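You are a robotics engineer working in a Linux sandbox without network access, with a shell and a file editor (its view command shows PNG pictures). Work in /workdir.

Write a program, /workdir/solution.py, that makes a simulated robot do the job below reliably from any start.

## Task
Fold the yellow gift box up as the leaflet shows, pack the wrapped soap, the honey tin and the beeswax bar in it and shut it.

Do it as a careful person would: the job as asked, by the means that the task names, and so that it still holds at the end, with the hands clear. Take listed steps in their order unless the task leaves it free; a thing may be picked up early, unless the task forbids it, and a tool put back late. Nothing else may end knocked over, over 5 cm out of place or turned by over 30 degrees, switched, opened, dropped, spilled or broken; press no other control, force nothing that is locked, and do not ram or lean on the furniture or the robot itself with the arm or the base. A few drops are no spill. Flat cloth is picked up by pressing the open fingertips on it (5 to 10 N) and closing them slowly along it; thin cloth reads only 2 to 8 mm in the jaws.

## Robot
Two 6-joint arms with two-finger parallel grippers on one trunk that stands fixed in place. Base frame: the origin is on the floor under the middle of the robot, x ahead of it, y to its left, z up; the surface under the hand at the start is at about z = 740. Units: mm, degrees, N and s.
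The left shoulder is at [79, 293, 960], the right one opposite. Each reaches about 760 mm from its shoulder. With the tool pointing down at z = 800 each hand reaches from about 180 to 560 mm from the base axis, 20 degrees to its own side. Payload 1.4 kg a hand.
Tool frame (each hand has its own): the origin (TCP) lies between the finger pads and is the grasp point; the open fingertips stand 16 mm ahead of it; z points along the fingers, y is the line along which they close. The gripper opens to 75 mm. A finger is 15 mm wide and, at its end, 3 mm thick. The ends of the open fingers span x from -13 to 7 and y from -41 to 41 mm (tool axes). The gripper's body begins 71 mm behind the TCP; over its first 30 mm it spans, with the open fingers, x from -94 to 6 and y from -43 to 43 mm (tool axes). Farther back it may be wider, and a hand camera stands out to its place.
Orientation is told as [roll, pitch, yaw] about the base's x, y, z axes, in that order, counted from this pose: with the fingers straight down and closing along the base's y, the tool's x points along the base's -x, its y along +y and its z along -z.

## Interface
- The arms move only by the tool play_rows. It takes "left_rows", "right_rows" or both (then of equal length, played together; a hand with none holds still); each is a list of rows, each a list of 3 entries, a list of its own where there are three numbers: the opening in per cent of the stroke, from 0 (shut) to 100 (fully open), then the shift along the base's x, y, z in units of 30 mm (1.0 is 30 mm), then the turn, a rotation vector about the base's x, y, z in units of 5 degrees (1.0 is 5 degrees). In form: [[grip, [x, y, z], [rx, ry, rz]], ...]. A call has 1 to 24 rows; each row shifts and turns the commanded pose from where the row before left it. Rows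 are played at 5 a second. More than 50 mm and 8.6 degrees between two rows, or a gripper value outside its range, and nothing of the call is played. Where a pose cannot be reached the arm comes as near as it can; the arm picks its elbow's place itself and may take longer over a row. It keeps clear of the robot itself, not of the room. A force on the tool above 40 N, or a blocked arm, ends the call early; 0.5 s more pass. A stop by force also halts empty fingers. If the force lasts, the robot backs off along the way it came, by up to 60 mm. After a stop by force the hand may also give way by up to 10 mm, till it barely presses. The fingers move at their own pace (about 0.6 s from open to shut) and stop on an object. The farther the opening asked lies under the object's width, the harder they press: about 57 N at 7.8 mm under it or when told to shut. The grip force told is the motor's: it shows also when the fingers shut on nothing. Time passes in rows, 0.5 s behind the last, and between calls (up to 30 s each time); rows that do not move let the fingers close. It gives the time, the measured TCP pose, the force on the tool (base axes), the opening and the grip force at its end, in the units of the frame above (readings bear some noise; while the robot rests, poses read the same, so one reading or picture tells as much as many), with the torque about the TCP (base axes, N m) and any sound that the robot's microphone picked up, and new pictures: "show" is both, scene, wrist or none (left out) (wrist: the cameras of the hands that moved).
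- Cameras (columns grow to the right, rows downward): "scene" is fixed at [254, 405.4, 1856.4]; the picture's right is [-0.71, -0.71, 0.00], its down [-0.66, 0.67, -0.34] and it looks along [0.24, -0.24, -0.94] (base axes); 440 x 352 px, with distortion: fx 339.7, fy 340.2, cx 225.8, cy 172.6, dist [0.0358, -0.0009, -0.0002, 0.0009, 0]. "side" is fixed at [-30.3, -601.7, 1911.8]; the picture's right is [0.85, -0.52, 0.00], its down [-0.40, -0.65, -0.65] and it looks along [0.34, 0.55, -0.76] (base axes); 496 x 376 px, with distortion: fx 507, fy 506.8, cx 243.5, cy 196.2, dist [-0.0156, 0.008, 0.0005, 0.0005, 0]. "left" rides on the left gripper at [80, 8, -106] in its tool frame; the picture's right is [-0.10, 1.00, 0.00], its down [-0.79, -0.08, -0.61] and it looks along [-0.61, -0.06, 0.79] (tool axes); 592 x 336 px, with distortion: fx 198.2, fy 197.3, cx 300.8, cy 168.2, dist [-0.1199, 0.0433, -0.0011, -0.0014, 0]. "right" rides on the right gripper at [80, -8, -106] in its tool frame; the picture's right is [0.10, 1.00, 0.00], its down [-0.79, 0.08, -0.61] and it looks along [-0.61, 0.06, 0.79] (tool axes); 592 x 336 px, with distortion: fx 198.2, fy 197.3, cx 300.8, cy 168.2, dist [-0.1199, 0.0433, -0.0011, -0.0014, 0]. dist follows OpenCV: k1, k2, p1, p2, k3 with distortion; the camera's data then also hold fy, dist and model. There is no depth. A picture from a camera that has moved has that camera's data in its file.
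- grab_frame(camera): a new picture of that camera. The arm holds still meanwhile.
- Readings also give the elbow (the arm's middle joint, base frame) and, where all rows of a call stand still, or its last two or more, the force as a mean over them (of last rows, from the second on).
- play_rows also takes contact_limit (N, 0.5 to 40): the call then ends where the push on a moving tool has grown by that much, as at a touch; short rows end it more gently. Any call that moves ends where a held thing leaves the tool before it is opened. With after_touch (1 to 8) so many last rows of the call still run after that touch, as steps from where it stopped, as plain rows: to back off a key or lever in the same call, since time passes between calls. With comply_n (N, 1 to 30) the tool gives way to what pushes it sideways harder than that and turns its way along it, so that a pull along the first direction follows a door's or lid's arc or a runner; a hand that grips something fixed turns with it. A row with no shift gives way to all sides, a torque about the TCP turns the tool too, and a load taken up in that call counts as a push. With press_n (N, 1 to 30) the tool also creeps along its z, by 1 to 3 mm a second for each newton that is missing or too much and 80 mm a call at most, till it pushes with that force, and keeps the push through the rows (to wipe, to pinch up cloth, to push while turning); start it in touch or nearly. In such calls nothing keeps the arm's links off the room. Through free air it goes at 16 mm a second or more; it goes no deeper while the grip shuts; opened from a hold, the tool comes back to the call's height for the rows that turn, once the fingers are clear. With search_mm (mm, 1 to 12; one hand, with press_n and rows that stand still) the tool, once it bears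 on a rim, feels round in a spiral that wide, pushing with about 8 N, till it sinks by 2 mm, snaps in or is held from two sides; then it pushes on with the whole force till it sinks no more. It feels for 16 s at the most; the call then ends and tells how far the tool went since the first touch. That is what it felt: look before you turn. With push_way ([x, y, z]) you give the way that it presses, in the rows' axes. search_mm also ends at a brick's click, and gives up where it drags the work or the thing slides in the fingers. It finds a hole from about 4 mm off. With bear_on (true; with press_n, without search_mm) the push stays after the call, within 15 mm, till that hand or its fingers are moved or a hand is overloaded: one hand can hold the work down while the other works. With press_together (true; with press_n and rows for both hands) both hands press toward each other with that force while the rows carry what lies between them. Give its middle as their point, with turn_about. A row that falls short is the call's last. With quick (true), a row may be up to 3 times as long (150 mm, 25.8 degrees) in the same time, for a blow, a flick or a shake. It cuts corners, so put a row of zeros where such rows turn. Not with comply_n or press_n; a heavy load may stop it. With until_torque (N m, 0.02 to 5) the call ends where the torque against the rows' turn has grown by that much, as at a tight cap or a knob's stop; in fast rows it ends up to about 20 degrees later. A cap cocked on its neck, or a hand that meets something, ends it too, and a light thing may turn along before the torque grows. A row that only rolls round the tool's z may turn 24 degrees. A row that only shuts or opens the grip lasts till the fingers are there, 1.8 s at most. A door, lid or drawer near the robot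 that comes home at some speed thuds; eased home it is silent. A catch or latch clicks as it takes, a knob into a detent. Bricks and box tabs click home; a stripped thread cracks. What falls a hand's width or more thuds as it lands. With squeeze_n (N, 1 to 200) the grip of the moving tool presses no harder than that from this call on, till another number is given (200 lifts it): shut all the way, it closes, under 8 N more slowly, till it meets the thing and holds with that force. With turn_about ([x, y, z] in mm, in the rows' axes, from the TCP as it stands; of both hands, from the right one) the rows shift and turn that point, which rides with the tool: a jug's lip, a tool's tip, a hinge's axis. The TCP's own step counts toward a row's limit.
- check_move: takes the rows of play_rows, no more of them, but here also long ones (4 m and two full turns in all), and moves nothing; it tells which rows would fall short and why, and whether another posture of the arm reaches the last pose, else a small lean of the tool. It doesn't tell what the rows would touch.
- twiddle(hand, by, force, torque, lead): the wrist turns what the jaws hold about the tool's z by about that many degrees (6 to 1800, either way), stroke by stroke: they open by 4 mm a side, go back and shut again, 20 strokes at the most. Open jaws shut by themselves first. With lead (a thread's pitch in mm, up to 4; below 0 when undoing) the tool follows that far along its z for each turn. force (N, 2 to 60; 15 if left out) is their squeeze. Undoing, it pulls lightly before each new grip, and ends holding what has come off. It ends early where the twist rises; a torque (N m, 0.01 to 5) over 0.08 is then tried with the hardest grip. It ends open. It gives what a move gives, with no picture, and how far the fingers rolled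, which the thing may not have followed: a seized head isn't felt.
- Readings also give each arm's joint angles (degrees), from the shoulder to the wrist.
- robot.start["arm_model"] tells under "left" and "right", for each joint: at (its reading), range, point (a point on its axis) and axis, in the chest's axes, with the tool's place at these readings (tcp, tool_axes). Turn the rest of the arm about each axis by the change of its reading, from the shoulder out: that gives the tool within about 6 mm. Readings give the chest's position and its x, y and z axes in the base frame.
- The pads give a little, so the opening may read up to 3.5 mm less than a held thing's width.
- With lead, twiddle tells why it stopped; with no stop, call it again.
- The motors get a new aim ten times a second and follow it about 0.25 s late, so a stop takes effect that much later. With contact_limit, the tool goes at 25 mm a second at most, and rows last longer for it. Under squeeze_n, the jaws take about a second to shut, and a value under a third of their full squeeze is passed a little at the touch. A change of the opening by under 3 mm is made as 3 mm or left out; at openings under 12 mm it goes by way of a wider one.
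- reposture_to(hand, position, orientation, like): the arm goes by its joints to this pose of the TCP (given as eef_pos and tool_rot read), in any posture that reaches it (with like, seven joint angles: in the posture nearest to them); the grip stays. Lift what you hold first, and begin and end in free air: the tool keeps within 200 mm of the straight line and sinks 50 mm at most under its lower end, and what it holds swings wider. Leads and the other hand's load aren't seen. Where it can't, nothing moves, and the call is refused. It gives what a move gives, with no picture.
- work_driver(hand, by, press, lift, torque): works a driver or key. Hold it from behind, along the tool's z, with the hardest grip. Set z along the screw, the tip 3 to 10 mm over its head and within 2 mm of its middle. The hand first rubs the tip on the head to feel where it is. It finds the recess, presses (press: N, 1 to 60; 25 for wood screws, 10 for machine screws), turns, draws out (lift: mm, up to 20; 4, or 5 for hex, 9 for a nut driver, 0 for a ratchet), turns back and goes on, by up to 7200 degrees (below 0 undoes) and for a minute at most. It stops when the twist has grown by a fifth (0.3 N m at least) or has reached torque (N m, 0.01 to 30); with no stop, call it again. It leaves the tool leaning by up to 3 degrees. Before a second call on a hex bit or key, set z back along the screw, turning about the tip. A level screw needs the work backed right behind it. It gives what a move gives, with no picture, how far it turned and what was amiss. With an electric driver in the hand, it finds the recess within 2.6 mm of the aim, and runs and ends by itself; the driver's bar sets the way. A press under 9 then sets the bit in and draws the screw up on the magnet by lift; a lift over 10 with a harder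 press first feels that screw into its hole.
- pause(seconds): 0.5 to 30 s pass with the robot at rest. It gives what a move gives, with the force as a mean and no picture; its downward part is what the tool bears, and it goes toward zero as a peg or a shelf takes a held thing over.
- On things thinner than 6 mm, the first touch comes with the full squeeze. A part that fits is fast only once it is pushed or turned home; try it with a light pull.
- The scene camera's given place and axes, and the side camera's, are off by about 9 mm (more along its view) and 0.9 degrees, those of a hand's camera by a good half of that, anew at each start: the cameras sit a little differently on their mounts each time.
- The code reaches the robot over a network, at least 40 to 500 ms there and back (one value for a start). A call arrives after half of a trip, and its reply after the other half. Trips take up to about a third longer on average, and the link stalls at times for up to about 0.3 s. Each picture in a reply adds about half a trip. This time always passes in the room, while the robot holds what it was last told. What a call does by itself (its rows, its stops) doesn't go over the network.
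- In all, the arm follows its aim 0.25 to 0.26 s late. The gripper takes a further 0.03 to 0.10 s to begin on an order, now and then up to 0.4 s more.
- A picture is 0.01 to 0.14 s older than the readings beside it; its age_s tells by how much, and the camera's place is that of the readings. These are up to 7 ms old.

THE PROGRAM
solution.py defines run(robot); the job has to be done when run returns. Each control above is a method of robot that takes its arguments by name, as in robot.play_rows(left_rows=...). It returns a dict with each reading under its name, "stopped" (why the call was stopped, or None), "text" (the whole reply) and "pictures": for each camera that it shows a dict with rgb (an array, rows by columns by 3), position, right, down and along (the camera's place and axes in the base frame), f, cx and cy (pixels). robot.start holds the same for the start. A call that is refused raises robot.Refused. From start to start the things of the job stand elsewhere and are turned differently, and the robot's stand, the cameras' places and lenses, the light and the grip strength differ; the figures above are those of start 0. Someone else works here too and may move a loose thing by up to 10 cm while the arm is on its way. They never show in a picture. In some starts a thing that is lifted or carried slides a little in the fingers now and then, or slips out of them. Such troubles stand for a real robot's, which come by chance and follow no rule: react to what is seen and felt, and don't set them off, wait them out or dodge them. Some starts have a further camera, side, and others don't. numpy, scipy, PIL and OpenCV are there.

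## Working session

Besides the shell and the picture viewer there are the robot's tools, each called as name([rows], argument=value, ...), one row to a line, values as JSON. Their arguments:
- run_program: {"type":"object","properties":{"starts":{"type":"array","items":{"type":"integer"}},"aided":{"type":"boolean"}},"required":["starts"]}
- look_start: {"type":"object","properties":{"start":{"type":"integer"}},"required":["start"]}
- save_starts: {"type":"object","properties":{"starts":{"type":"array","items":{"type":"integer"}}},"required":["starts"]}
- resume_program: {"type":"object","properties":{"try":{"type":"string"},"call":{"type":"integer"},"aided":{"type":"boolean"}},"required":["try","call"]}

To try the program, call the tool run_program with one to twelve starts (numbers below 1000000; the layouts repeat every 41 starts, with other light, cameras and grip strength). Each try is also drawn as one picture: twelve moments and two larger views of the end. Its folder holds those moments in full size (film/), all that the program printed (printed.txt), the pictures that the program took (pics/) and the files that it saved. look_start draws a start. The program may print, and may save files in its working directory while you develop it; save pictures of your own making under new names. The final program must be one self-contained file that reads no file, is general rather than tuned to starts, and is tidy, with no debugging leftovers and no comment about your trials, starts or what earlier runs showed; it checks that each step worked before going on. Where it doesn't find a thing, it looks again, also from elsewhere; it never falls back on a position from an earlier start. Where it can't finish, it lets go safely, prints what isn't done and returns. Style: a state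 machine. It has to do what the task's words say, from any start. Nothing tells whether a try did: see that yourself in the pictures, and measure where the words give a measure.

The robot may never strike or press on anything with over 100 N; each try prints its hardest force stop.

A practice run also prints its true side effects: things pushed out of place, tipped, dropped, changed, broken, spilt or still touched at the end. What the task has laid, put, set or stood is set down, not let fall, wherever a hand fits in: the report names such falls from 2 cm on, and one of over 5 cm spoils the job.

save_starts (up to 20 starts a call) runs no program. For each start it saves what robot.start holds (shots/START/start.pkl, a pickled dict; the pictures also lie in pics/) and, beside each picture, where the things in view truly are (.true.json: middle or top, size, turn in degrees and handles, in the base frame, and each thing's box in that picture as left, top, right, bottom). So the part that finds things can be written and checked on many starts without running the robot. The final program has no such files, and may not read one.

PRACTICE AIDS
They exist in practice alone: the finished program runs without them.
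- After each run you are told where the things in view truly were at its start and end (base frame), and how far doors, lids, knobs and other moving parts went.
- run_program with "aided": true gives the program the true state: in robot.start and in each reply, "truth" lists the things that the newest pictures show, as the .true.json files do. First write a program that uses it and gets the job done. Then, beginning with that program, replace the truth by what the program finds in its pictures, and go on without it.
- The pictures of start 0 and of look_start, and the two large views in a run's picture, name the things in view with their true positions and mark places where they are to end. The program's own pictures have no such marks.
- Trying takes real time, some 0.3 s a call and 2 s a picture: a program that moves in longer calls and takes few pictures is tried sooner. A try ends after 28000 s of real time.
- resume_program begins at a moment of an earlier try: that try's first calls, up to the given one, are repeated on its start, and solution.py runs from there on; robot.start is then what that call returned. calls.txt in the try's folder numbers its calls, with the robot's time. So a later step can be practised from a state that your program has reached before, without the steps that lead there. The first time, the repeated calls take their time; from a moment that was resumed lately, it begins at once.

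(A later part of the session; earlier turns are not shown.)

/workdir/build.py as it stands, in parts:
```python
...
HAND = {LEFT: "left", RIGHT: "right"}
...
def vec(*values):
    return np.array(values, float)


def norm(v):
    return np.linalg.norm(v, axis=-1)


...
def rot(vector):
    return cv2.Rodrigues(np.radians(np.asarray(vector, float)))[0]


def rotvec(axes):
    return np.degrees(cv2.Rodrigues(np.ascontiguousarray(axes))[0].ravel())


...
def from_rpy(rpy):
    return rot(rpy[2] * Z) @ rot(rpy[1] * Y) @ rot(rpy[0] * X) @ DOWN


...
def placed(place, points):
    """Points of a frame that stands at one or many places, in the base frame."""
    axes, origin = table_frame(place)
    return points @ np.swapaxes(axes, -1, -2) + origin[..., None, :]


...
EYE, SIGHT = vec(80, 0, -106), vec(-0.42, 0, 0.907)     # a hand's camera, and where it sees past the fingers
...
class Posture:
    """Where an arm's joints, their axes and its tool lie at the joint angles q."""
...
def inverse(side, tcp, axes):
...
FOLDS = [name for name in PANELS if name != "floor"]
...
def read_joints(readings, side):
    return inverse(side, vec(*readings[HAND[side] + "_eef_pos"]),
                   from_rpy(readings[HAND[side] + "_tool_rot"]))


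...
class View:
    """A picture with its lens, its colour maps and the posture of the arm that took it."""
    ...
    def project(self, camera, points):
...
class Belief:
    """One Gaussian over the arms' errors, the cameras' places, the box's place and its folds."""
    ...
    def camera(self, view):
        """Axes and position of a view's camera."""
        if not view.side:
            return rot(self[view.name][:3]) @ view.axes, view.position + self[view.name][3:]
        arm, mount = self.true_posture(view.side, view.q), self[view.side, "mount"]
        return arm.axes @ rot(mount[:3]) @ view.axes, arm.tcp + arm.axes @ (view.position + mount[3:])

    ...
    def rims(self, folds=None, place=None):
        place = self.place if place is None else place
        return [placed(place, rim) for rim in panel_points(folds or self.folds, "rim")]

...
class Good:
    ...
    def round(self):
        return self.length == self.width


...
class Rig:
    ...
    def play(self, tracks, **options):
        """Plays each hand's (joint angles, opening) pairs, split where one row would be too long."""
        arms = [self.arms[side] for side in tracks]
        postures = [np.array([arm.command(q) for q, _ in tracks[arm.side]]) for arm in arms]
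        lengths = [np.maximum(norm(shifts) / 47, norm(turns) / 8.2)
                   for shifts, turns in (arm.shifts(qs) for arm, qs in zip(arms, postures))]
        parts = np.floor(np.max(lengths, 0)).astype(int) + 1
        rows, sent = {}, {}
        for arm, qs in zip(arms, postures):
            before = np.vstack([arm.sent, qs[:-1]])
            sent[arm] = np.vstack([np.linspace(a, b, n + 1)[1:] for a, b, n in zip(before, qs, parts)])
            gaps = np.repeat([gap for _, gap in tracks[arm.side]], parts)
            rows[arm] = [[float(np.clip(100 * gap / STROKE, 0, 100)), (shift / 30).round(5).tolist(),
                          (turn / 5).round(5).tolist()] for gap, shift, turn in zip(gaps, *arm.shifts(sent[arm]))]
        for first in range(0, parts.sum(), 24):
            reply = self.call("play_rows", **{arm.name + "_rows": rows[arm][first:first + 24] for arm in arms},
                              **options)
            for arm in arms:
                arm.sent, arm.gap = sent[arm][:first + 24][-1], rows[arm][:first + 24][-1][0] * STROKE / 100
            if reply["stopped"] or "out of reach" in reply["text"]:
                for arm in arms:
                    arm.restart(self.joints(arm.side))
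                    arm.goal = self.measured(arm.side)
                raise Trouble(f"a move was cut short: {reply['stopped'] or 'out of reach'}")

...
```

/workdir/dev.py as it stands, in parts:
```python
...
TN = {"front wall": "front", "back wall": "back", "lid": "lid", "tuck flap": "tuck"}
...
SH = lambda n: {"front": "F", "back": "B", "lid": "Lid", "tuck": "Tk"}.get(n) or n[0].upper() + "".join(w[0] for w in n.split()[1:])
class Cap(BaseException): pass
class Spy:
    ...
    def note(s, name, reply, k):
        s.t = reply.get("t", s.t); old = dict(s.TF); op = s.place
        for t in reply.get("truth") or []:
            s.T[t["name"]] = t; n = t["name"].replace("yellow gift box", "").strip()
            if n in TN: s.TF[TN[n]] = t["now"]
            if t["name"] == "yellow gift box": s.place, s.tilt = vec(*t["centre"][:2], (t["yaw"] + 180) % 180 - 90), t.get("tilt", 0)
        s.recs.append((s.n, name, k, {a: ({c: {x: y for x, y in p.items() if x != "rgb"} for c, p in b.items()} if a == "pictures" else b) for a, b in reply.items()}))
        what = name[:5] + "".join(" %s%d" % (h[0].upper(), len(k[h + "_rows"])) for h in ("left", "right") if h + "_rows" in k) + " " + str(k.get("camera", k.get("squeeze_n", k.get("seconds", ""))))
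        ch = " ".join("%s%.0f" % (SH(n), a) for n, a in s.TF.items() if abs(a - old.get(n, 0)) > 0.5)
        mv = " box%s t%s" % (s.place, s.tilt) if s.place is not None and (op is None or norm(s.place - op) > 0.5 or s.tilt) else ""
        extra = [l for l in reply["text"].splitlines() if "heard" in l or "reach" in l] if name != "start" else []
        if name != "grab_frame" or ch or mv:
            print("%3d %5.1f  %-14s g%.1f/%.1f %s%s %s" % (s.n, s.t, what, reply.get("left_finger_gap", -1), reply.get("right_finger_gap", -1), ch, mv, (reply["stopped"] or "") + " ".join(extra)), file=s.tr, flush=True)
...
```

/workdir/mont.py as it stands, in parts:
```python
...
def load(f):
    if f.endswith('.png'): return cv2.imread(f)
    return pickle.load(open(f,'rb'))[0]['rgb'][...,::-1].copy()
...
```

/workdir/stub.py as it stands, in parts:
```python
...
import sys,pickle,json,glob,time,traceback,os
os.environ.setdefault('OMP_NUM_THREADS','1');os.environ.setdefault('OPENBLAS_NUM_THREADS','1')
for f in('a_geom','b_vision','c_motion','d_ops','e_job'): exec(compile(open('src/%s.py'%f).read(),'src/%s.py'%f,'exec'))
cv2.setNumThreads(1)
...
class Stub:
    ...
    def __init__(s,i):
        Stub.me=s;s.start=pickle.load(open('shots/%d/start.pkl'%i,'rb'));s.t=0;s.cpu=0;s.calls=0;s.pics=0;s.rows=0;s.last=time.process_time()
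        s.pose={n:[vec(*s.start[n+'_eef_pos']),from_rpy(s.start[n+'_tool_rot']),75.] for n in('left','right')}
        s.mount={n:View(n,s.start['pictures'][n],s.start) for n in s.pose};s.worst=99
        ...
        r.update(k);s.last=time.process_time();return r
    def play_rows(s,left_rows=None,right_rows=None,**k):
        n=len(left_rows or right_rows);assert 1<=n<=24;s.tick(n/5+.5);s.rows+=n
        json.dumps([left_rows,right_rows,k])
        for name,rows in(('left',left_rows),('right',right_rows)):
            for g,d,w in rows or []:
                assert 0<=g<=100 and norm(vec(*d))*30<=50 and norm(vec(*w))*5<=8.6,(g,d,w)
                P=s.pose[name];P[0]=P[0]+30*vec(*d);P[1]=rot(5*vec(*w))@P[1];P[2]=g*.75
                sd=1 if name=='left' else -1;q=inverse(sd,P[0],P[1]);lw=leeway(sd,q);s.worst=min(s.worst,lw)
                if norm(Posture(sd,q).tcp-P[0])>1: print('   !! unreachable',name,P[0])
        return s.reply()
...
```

```bash
cd /workdir && cat > rec.py <<'E'
import os
os.environ.setdefault('OMP_NUM_THREADS','1');os.environ.setdefault('OPENBLAS_NUM_THREADS','1')
import pickle,json,glob,time,sys
for f in('a_geom','b_vision','c_motion','d_ops','e_job'): exec(compile(open('src/%s.py'%f).read(),'src/%s.py'%f,'exec'))
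np.set_printoptions(precision=1,suppress=True,linewidth=200)
_d=open('dev.py').read();exec(_d[_d.index('TN = '):_d.index('class Cap')])
class Run:
    def __init__(s,name):
        s.dir='runs/'+name;s.recs,s.looks=pickle.load(open(s.dir+'/record.pkl','rb'))
    def readings(s,n):
        r={}
        for k in range(max(0,n-6),n+1): r.update(s.recs[k][3])
        return r
    def view(s,n):
        c,p=next(iter(s.recs[n][3]['pictures'].items()));v=View(c,{**p,'rgb':cv2.imread('%s/pics/%03d_%s.png'%(s.dir,n,c))[...,::-1].copy()},s.readings(n));v.call=n;return v
    def views_after(s,n):
        o=[]
        while n+1<len(s.recs) and s.recs[n+1][1]=='grab_frame' and s.recs[n+1][2]['camera'] not in [v.name for v in o]: n+=1;o.append(s.view(n))
        return o
    def belief(s,n):
        l=[l for l in s.looks if l['n']<=n][-1];B=Belief();B.mean,B.cov=l['mean'].copy(),l['cov'].copy();return B
    def truth(s,n):
        F={k:0. for k in FOLDS};pl=None
        for k in range(n+1):
            for t in s.recs[k][3].get('truth') or []:
                m=t['name'].replace('yellow gift box','').strip()
                if m in TN: F[TN[m]]=t['now']
                if t['name']=='yellow gift box': pl=vec(*t['centre'][:2],(t['yaw']+180)%180-90)
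        return pl,F
    def commands(s,n,side):
        """commanded tool poses of the rows of call n"""
        h=HAND[side];p,R=None,None
        for k in range(n+1):
            _,name,a,r=s.recs[k];out=[]
            for g,d,w in a.get(h+'_rows',[]) if name=='play_rows' else []:
                p=p+30*vec(*d);R=rot(5*vec(*w))@R;out.append((p,R,g*.75))
            if k==0 or r['stopped'] or 'out of reach' in r['text'] or a.get('hand')==h: p,R=vec(*r[h+'_eef_pos']),from_rpy(r[h+'_tool_rot'])
        return out
def draw(B,v,scale=1,feat=False,dots=True):
    im=v.rgb[...,::-1].copy() if not feat else cv2.applyColorMap(np.uint8(np.clip((v.gold+.2)/.7,0,1)*255),cv2.COLORMAP_TURBO)
    im=cv2.resize(im,None,fx=scale,fy=scale,interpolation=cv2.INTER_CUBIC);cam=B.camera(v)
    for r in B.rims(): cv2.polylines(im,[np.int32(((v.project(cam,r)+.5)*scale-.5)*8)],True,(255,120,0),1,cv2.LINE_AA,3)
    return im
def crop(B,v,size=420,rad=300,**k):
    if v.side: return draw(B,v,1,**k)
    cam=B.camera(v);c=placed(B.place,vec(40,0,30)[None])[0];u=v.project(cam,c);r=rad/norm(c-cam[1])*v.focal[0];sc=size/2/r
    im=cv2.copyMakeBorder(draw(B,v,sc,**k),size,size,size,size,0);x,y=np.int32(u*sc+size/2);return im[y:y+size,x:x+size]
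def sheet(ims,cols,out='v/m.png'):
    rows=[ims[k:k+cols] for k in range(0,len(ims),cols)];W=max(sum(i.shape[1] for i in r) for r in rows);o=[]
    for r in rows:
        a=np.zeros((max(i.shape[0] for i in r),W,3),np.uint8);x=0
        for i in r: a[:i.shape[0],x:x+i.shape[1]]=i;x+=i.shape[1]
        o.append(a)
    cv2.imwrite(out,np.vstack(o))
E
cat > d7.py <<'E'
from rec import *
import re
for s in (0,5,9,11,17,23):
    R=Run('056_start%d'%s)
    for n,name,k,r in R.recs:
        m=re.search(r"(left|right) hand out of reach.*?row (\d+)",r['text'])
        if m:
            sd=1 if m[1]=='left' else -1;p,A,g=R.commands(n,sd)[int(m[2])-1];q=inverse(sd,p,A);a=Posture(sd,q)
            print(s,n,m[1],'q',q.round(),'tcp',p.round(),'J4',a.points[3].round(),'J5',a.points[4].round(),'cam',(p+A@EYE).round(),'g%.0f'%g,re.search('short by.*',r['text'])[0][:32])
for s in (2,8,13,19,25,30):
    R=Run('056_start%d'%s)
    for n,name,k,r in R.recs:
        if r['stopped'] or (s==30 and n==65):
            C=R.commands(n,-1);p,A,g=C[min(11,len(C)-1)];print(s,n,len(C),'cmd-meas',(p-r['right_eef_pos']),norm(p-r['right_eef_pos']).round(),norm(rotvec(A@from_rpy(r['right_tool_rot']).T)).round(),'F',r['right_wrist_force'],'dq',inverse(-1,p,A)-read_joints(r,-1),norm(C[-1][0]-r['right_eef_pos']).round());break
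E
python3 d7.py
```

```text
0 50 left q [-23.  18. 150.  18.  -8. -74.] tcp [223. 253. 740.] J4 [253. 219. 981.] J5 [245. 222. 908.] cam [248. 340. 837.] g75 short by 5.0 mm and 1.0 degrees)
0 64 left q [-24.  18. 152.  16.  -8. -72.] tcp [218. 249. 738.] J4 [245. 217. 980.] J5 [239. 220. 907.] cam [242. 337. 834.] g75 short by 12.0 mm and 3.0 degrees
0 80 left q [-25.  18. 152.  14.  -8. -72.] tcp [223. 244. 738.] J4 [243. 216. 981.] J5 [239. 218. 907.] cam [243. 334. 833.] g75 short by 6.0 mm and 1.0 degrees)
5 48 left q [-26.   5. 150.  25.  -1. -89.] tcp [256. 251. 784.] J4 [ 240.  213. 1025.] J5 [240. 214. 951.] cam [291. 325. 888.] g75 short by 20.0 mm and 0.0 degrees
5 61 left q [-26.   5. 150.  25.  -1. -89.] tcp [256. 251. 784.] J4 [ 240.  213. 1025.] J5 [240. 213. 951.] cam [291. 325. 888.] g75 short by 20.0 mm and 0.0 degrees
5 74 left q [-26.   5. 150.  25.  -1. -89.] tcp [256. 251. 783.] J4 [ 240.  214. 1024.] J5 [240. 214. 951.] cam [291. 325. 888.] g75 short by 20.0 mm and 0.0 degrees
9 17 left q [ -9. -60. 153.  57.  -3. -84.] tcp [217. 311. 924.] J4 [  99.  294. 1138.] J5 [ 135.  288. 1073.] cam [ 174.  404. 1009.] g35 short by 4.0 mm and 1.0 degrees)
9 72 left q [ 41.  -0. 141.  42.   1.  40.] tcp [209. 398. 833.] J4 [ 225.  445. 1073.] J5 [223. 443. 999.] cam [202. 320. 940.] g75 short by 8.0 mm and 1.0 degrees)
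11 49 left q [-25.  -5. 154.  32.   1. -62.] tcp [214. 276. 807.] J4 [ 218.  227. 1046.] J5 [217. 227. 972.] cam [211. 353. 915.] g75 short by 22.0 mm and 1.0 degrees
11 62 left q [-25.  -6. 154.  32.   1. -62.] tcp [214. 276. 806.] J4 [ 218.  227. 1045.] J5 [217. 227. 972.] cam [210. 353. 915.] g75 short by 21.0 mm and 0.0 degrees
11 75 left q [-25.  -6. 154.  32.   1. -62.] tcp [214. 276. 807.] J4 [ 218.  227. 1046.] J5 [217. 228. 972.] cam [210. 353. 915.] g75 short by 21.0 mm and 0.0 degrees
17 17 left q [-50.  -9. 159. -10.  22.  -5.] tcp [279. 144. 833.] J4 [ 158.  184. 1037.] J5 [189. 149. 980.] cam [172. 218. 861.] g75 short by 4.0 mm and 5.0 degrees)Traceback (most recent call last):
  File "/workdir/d7.py", line 8, in <module>
    sd=1 if m[1]=='left' else -1;p,A,g=R.commands(n,sd)[int(m[2])-1];q=inverse(sd,p,A);a=Posture(sd,q)
                                       ~~~~~~~~~~~~~~~~^^^^^^^^^^^^^
IndexError: list index out of range
```

```bash
cd /workdir && sed -i 's/            sd=1 if m\[1\]/            if int(m[2])>len(R.commands(n,1 if m[1]=="left" else -1)): continue\n            sd=1 if m[1]/' d7.py && python3 d7.py | tail -12; cat slot.py | head -20; python3 - <<'E'
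from rec import *
R=Run('056_start25');B=R.belief(72)
a=R.view(72);b=R.view(57);c=R.view(82);d=R.view(80)
sheet([draw(B,a),b.rgb[...,::-1],c.rgb[...,::-1],d.rgb[...,::-1]],2)
E
```

```text
0 50 left q [-23.  18. 150.  18.  -8. -74.] tcp [223. 253. 740.] J4 [253. 219. 981.] J5 [245. 222. 908.] cam [248. 340. 837.] g75 short by 5.0 mm and 1.0 degrees)
0 64 left q [-24.  18. 152.  16.  -8. -72.] tcp [218. 249. 738.] J4 [245. 217. 980.] J5 [239. 220. 907.] cam [242. 337. 834.] g75 short by 12.0 mm and 3.0 degrees
0 80 left q [-25.  18. 152.  14.  -8. -72.] tcp [223. 244. 738.] J4 [243. 216. 981.] J5 [239. 218. 907.] cam [243. 334. 833.] g75 short by 6.0 mm and 1.0 degrees)
5 48 left q [-26.   5. 150.  25.  -1. -89.] tcp [256. 251. 784.] J4 [ 240.  213. 1025.] J5 [240. 214. 951.] cam [291. 325. 888.] g75 short by 20.0 mm and 0.0 degrees
5 61 left q [-26.   5. 150.  25.  -1. -89.] tcp [256. 251. 784.] J4 [ 240.  213. 1025.] J5 [240. 213. 951.] cam [291. 325. 888.] g75 short by 20.0 mm and 0.0 degrees
5 74 left q [-26.   5. 150.  25.  -1. -89.] tcp [256. 251. 783.] J4 [ 240.  214. 1024.] J5 [240. 214. 951.] cam [291. 325. 888.] g75 short by 20.0 mm and 0.0 degrees
9 17 left q [ -9. -60. 153.  57.  -3. -84.] tcp [217. 311. 924.] J4 [  99.  294. 1138.] J5 [ 135.  288. 1073.] cam [ 174.  404. 1009.] g35 short by 4.0 mm and 1.0 degrees)
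9 72 left q [ 41.  -0. 141.  42.   1.  40.] tcp [209. 398. 833.] J4 [ 225.  445. 1073.] J5 [223. 443. 999.] cam [202. 320. 940.] g75 short by 8.0 mm and 1.0 degrees)
11 49 left q [-25.  -5. 154.  32.   1. -62.] tcp [214. 276. 807.] J4 [ 218.  227. 1046.] J5 [217. 227. 972.] cam [211. 353. 915.] g75 short by 22.0 mm and 1.0 degrees
11 62 left q [-25.  -6. 154.  32.   1. -62.] tcp [214. 276. 806.] J4 [ 218.  227. 1045.] J5 [217. 227. 972.] cam [210. 353. 915.] g75 short by 21.0 mm and 0.0 degrees
11 75 left q [-25.  -6. 154.  32.   1. -62.] tcp [214. 276. 807.] J4 [ 218.  227. 1046.] J5 [217. 228. 972.] cam [210. 353. 915.] g75 short by 21.0 mm and 0.0 degrees
17 17 left q [-50.  -9. 159. -10.  22.  -5.] tcp [279. 144. 833.] J4 [ 158.  184. 1037.] J5 [189. 149. 980.] cam [172. 218. 861.] g75 short by 4.0 mm and 5.0 degrees)
from xlib import *
D=pickle.load(open('cal2.pkl','rb'));out=[]
c=[]
for d in D:
    b=d['box'];Rb=rv([0,0,b[2]])
    for s in(1,-1):
        P=Rb@[0,82*s,0]+[b[0],b[1],743];uv=proj(P,d['K'],d['D'],d['Rc'],d['C'])[0]
        if 60<uv[0]<530 and 20<uv[1]<200: c.append((np.linalg.norm(P-d['C']),s,d))
c.sort(key=lambda t:t[0])
for dist,s,d in c[:6]:
    b=d['box'];Rb=rv([0,0,b[2]]);im=pickle.load(open(d['f'],'rb'))[0]['rgb'][...,::-1]
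    X,Y=np.meshgrid(np.arange(-30,30,.1),np.arange(66,96,.1));P=np.c_[X.ravel(),s*Y.ravel(),0*X.ravel()]@Rb.T+[b[0],b[1],743]
    uv=proj(P,d['K'],d['D'],d['Rc'],d['C']).reshape(*X.shape,2).astype(np.float32);r=cv2.remap(im,uv[...,0],uv[...,1],cv2.INTER_CUBIC)
    for yy in range(70,96,5): cv2.line(r,(0,(yy-66)*10),(20,(yy-66)*10),(255,0,0));cv2.putText(r,str(yy),(22,(yy-66)*10+4),0,.4,(255,0,0))
    cv2.putText(r,str((Rb.T@(d['C']-[b[0],b[1],743])*[1,s,1]).round()),(100,20),0,.5,(255,0,0));out.append(r)
cv2.imwrite('v/m.png',np.vstack([np.hstack(out[i:i+2]) for i in(0,2,4)]))Traceback (most recent call last):
  File "/workdir/d7.py", line 8, in <module>
    if int(m[2])>len(R.commands(n,1 if m[1]=="left" else -1)): continue
                     ~~~~~~~~~~^^^^^^^^^^^^^^^^^^^^^^^^^^^^^
  File "/workdir/rec.py", line 34, in commands
    _,name,a,r=s.recs[k];out=[]
               ~~~~~~^^^
IndexError: list index out of range
[ WARN:0@0.264] global loadsave.cpp:275 findDecoder imread_('runs/056_start25/pics/072_right.png'): can't open/read file: check file path/integrity
Traceback (most recent call last):
  File "<stdin>", line 3, in <module>
  File "/workdir/rec.py", line 15, in view
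    c,p=next(iter(s.recs[n][3]['pictures'].items()));v=View(c,{**p,'rgb':cv2.imread('%s/pics/%03d_%s.png'%(s.dir,n,c))[...,::-1].copy()},s.readings(n));v.call=n;return v
                                                                         ~~~~~~~~~~~~~~~~~~~~~~~~~~~~~~~~~~~~~~~~~~~~~^^^^^^^^^^
TypeError: 'NoneType' object is not subscriptable
```

View /workdir/v/m.png

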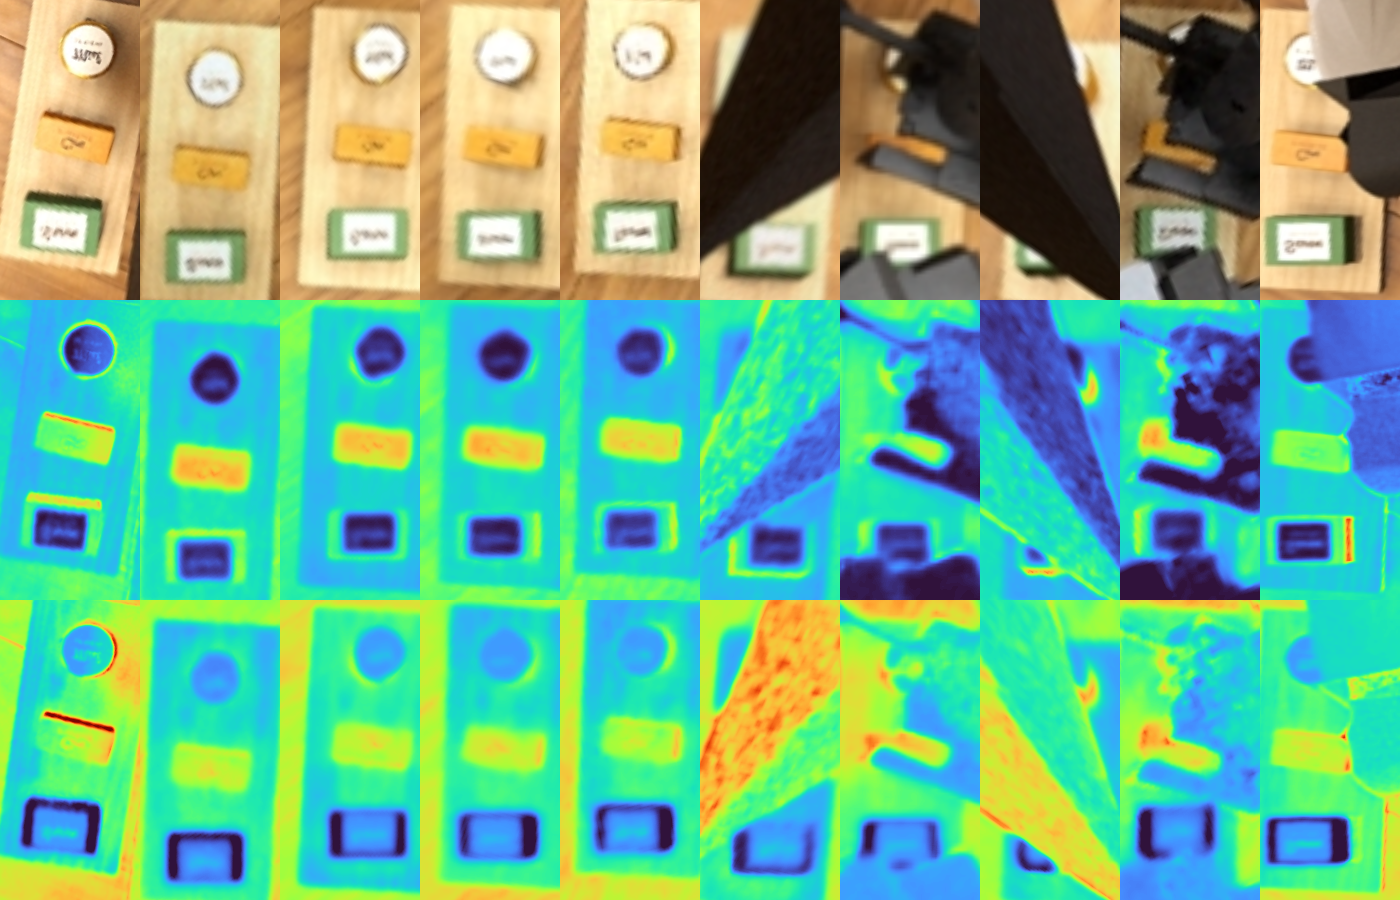

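```bash
cd /workdir && ls && wc -l src/*
```

```text
__pycache__
all.sh
b.sh
build.py
c30.py
cal1.pkl
cal1.py
cal2.pkl
cal2.py
cal3.py
d1.py
d2.py
d3.py
d4.py
d5.py
d6.py
d7.py
dev.py
devtest.py
dry.py
dump0.py
e1.py
e10.py
e11.py
e12.py
e13.py
e14.py
e15.py
e16.py
e17.py
e18.py
e19.py
e2.py
e20.py
e21.py
e22.py
e23.py
e24.py
e25.py
e26.py
e27.py
e28.py
e3.py
e4.py
e5.py
e6.py
e7.py
e8.py
e9.py
fing.pkl
fing.py
fr.py
geo0.py
handview.py
kin.py
lay.py
leaf.py
mk.sh
mont.py
o1.py
o2.py
o3.py
o4.py
o5.py
o6.py
o7.py
o8.py
outl.py
outl2.py
pics
reach.py
rec.py
runs
shots
slot.py
solution.py
src
start0
stiff.py
stub.py
t1.py
t2.py
t3.py
t4.py
tri.py
tv.py
v
v1.py
xbox.py
xcal.py
xlib.py
xlib2.py
xops.py
xvec.py
   317 src/a_geom.py
   443 src/b_vision.py
   398 src/c_motion.py
   302 src/d_ops.py
   741 src/e_job.py
  2201 total
```

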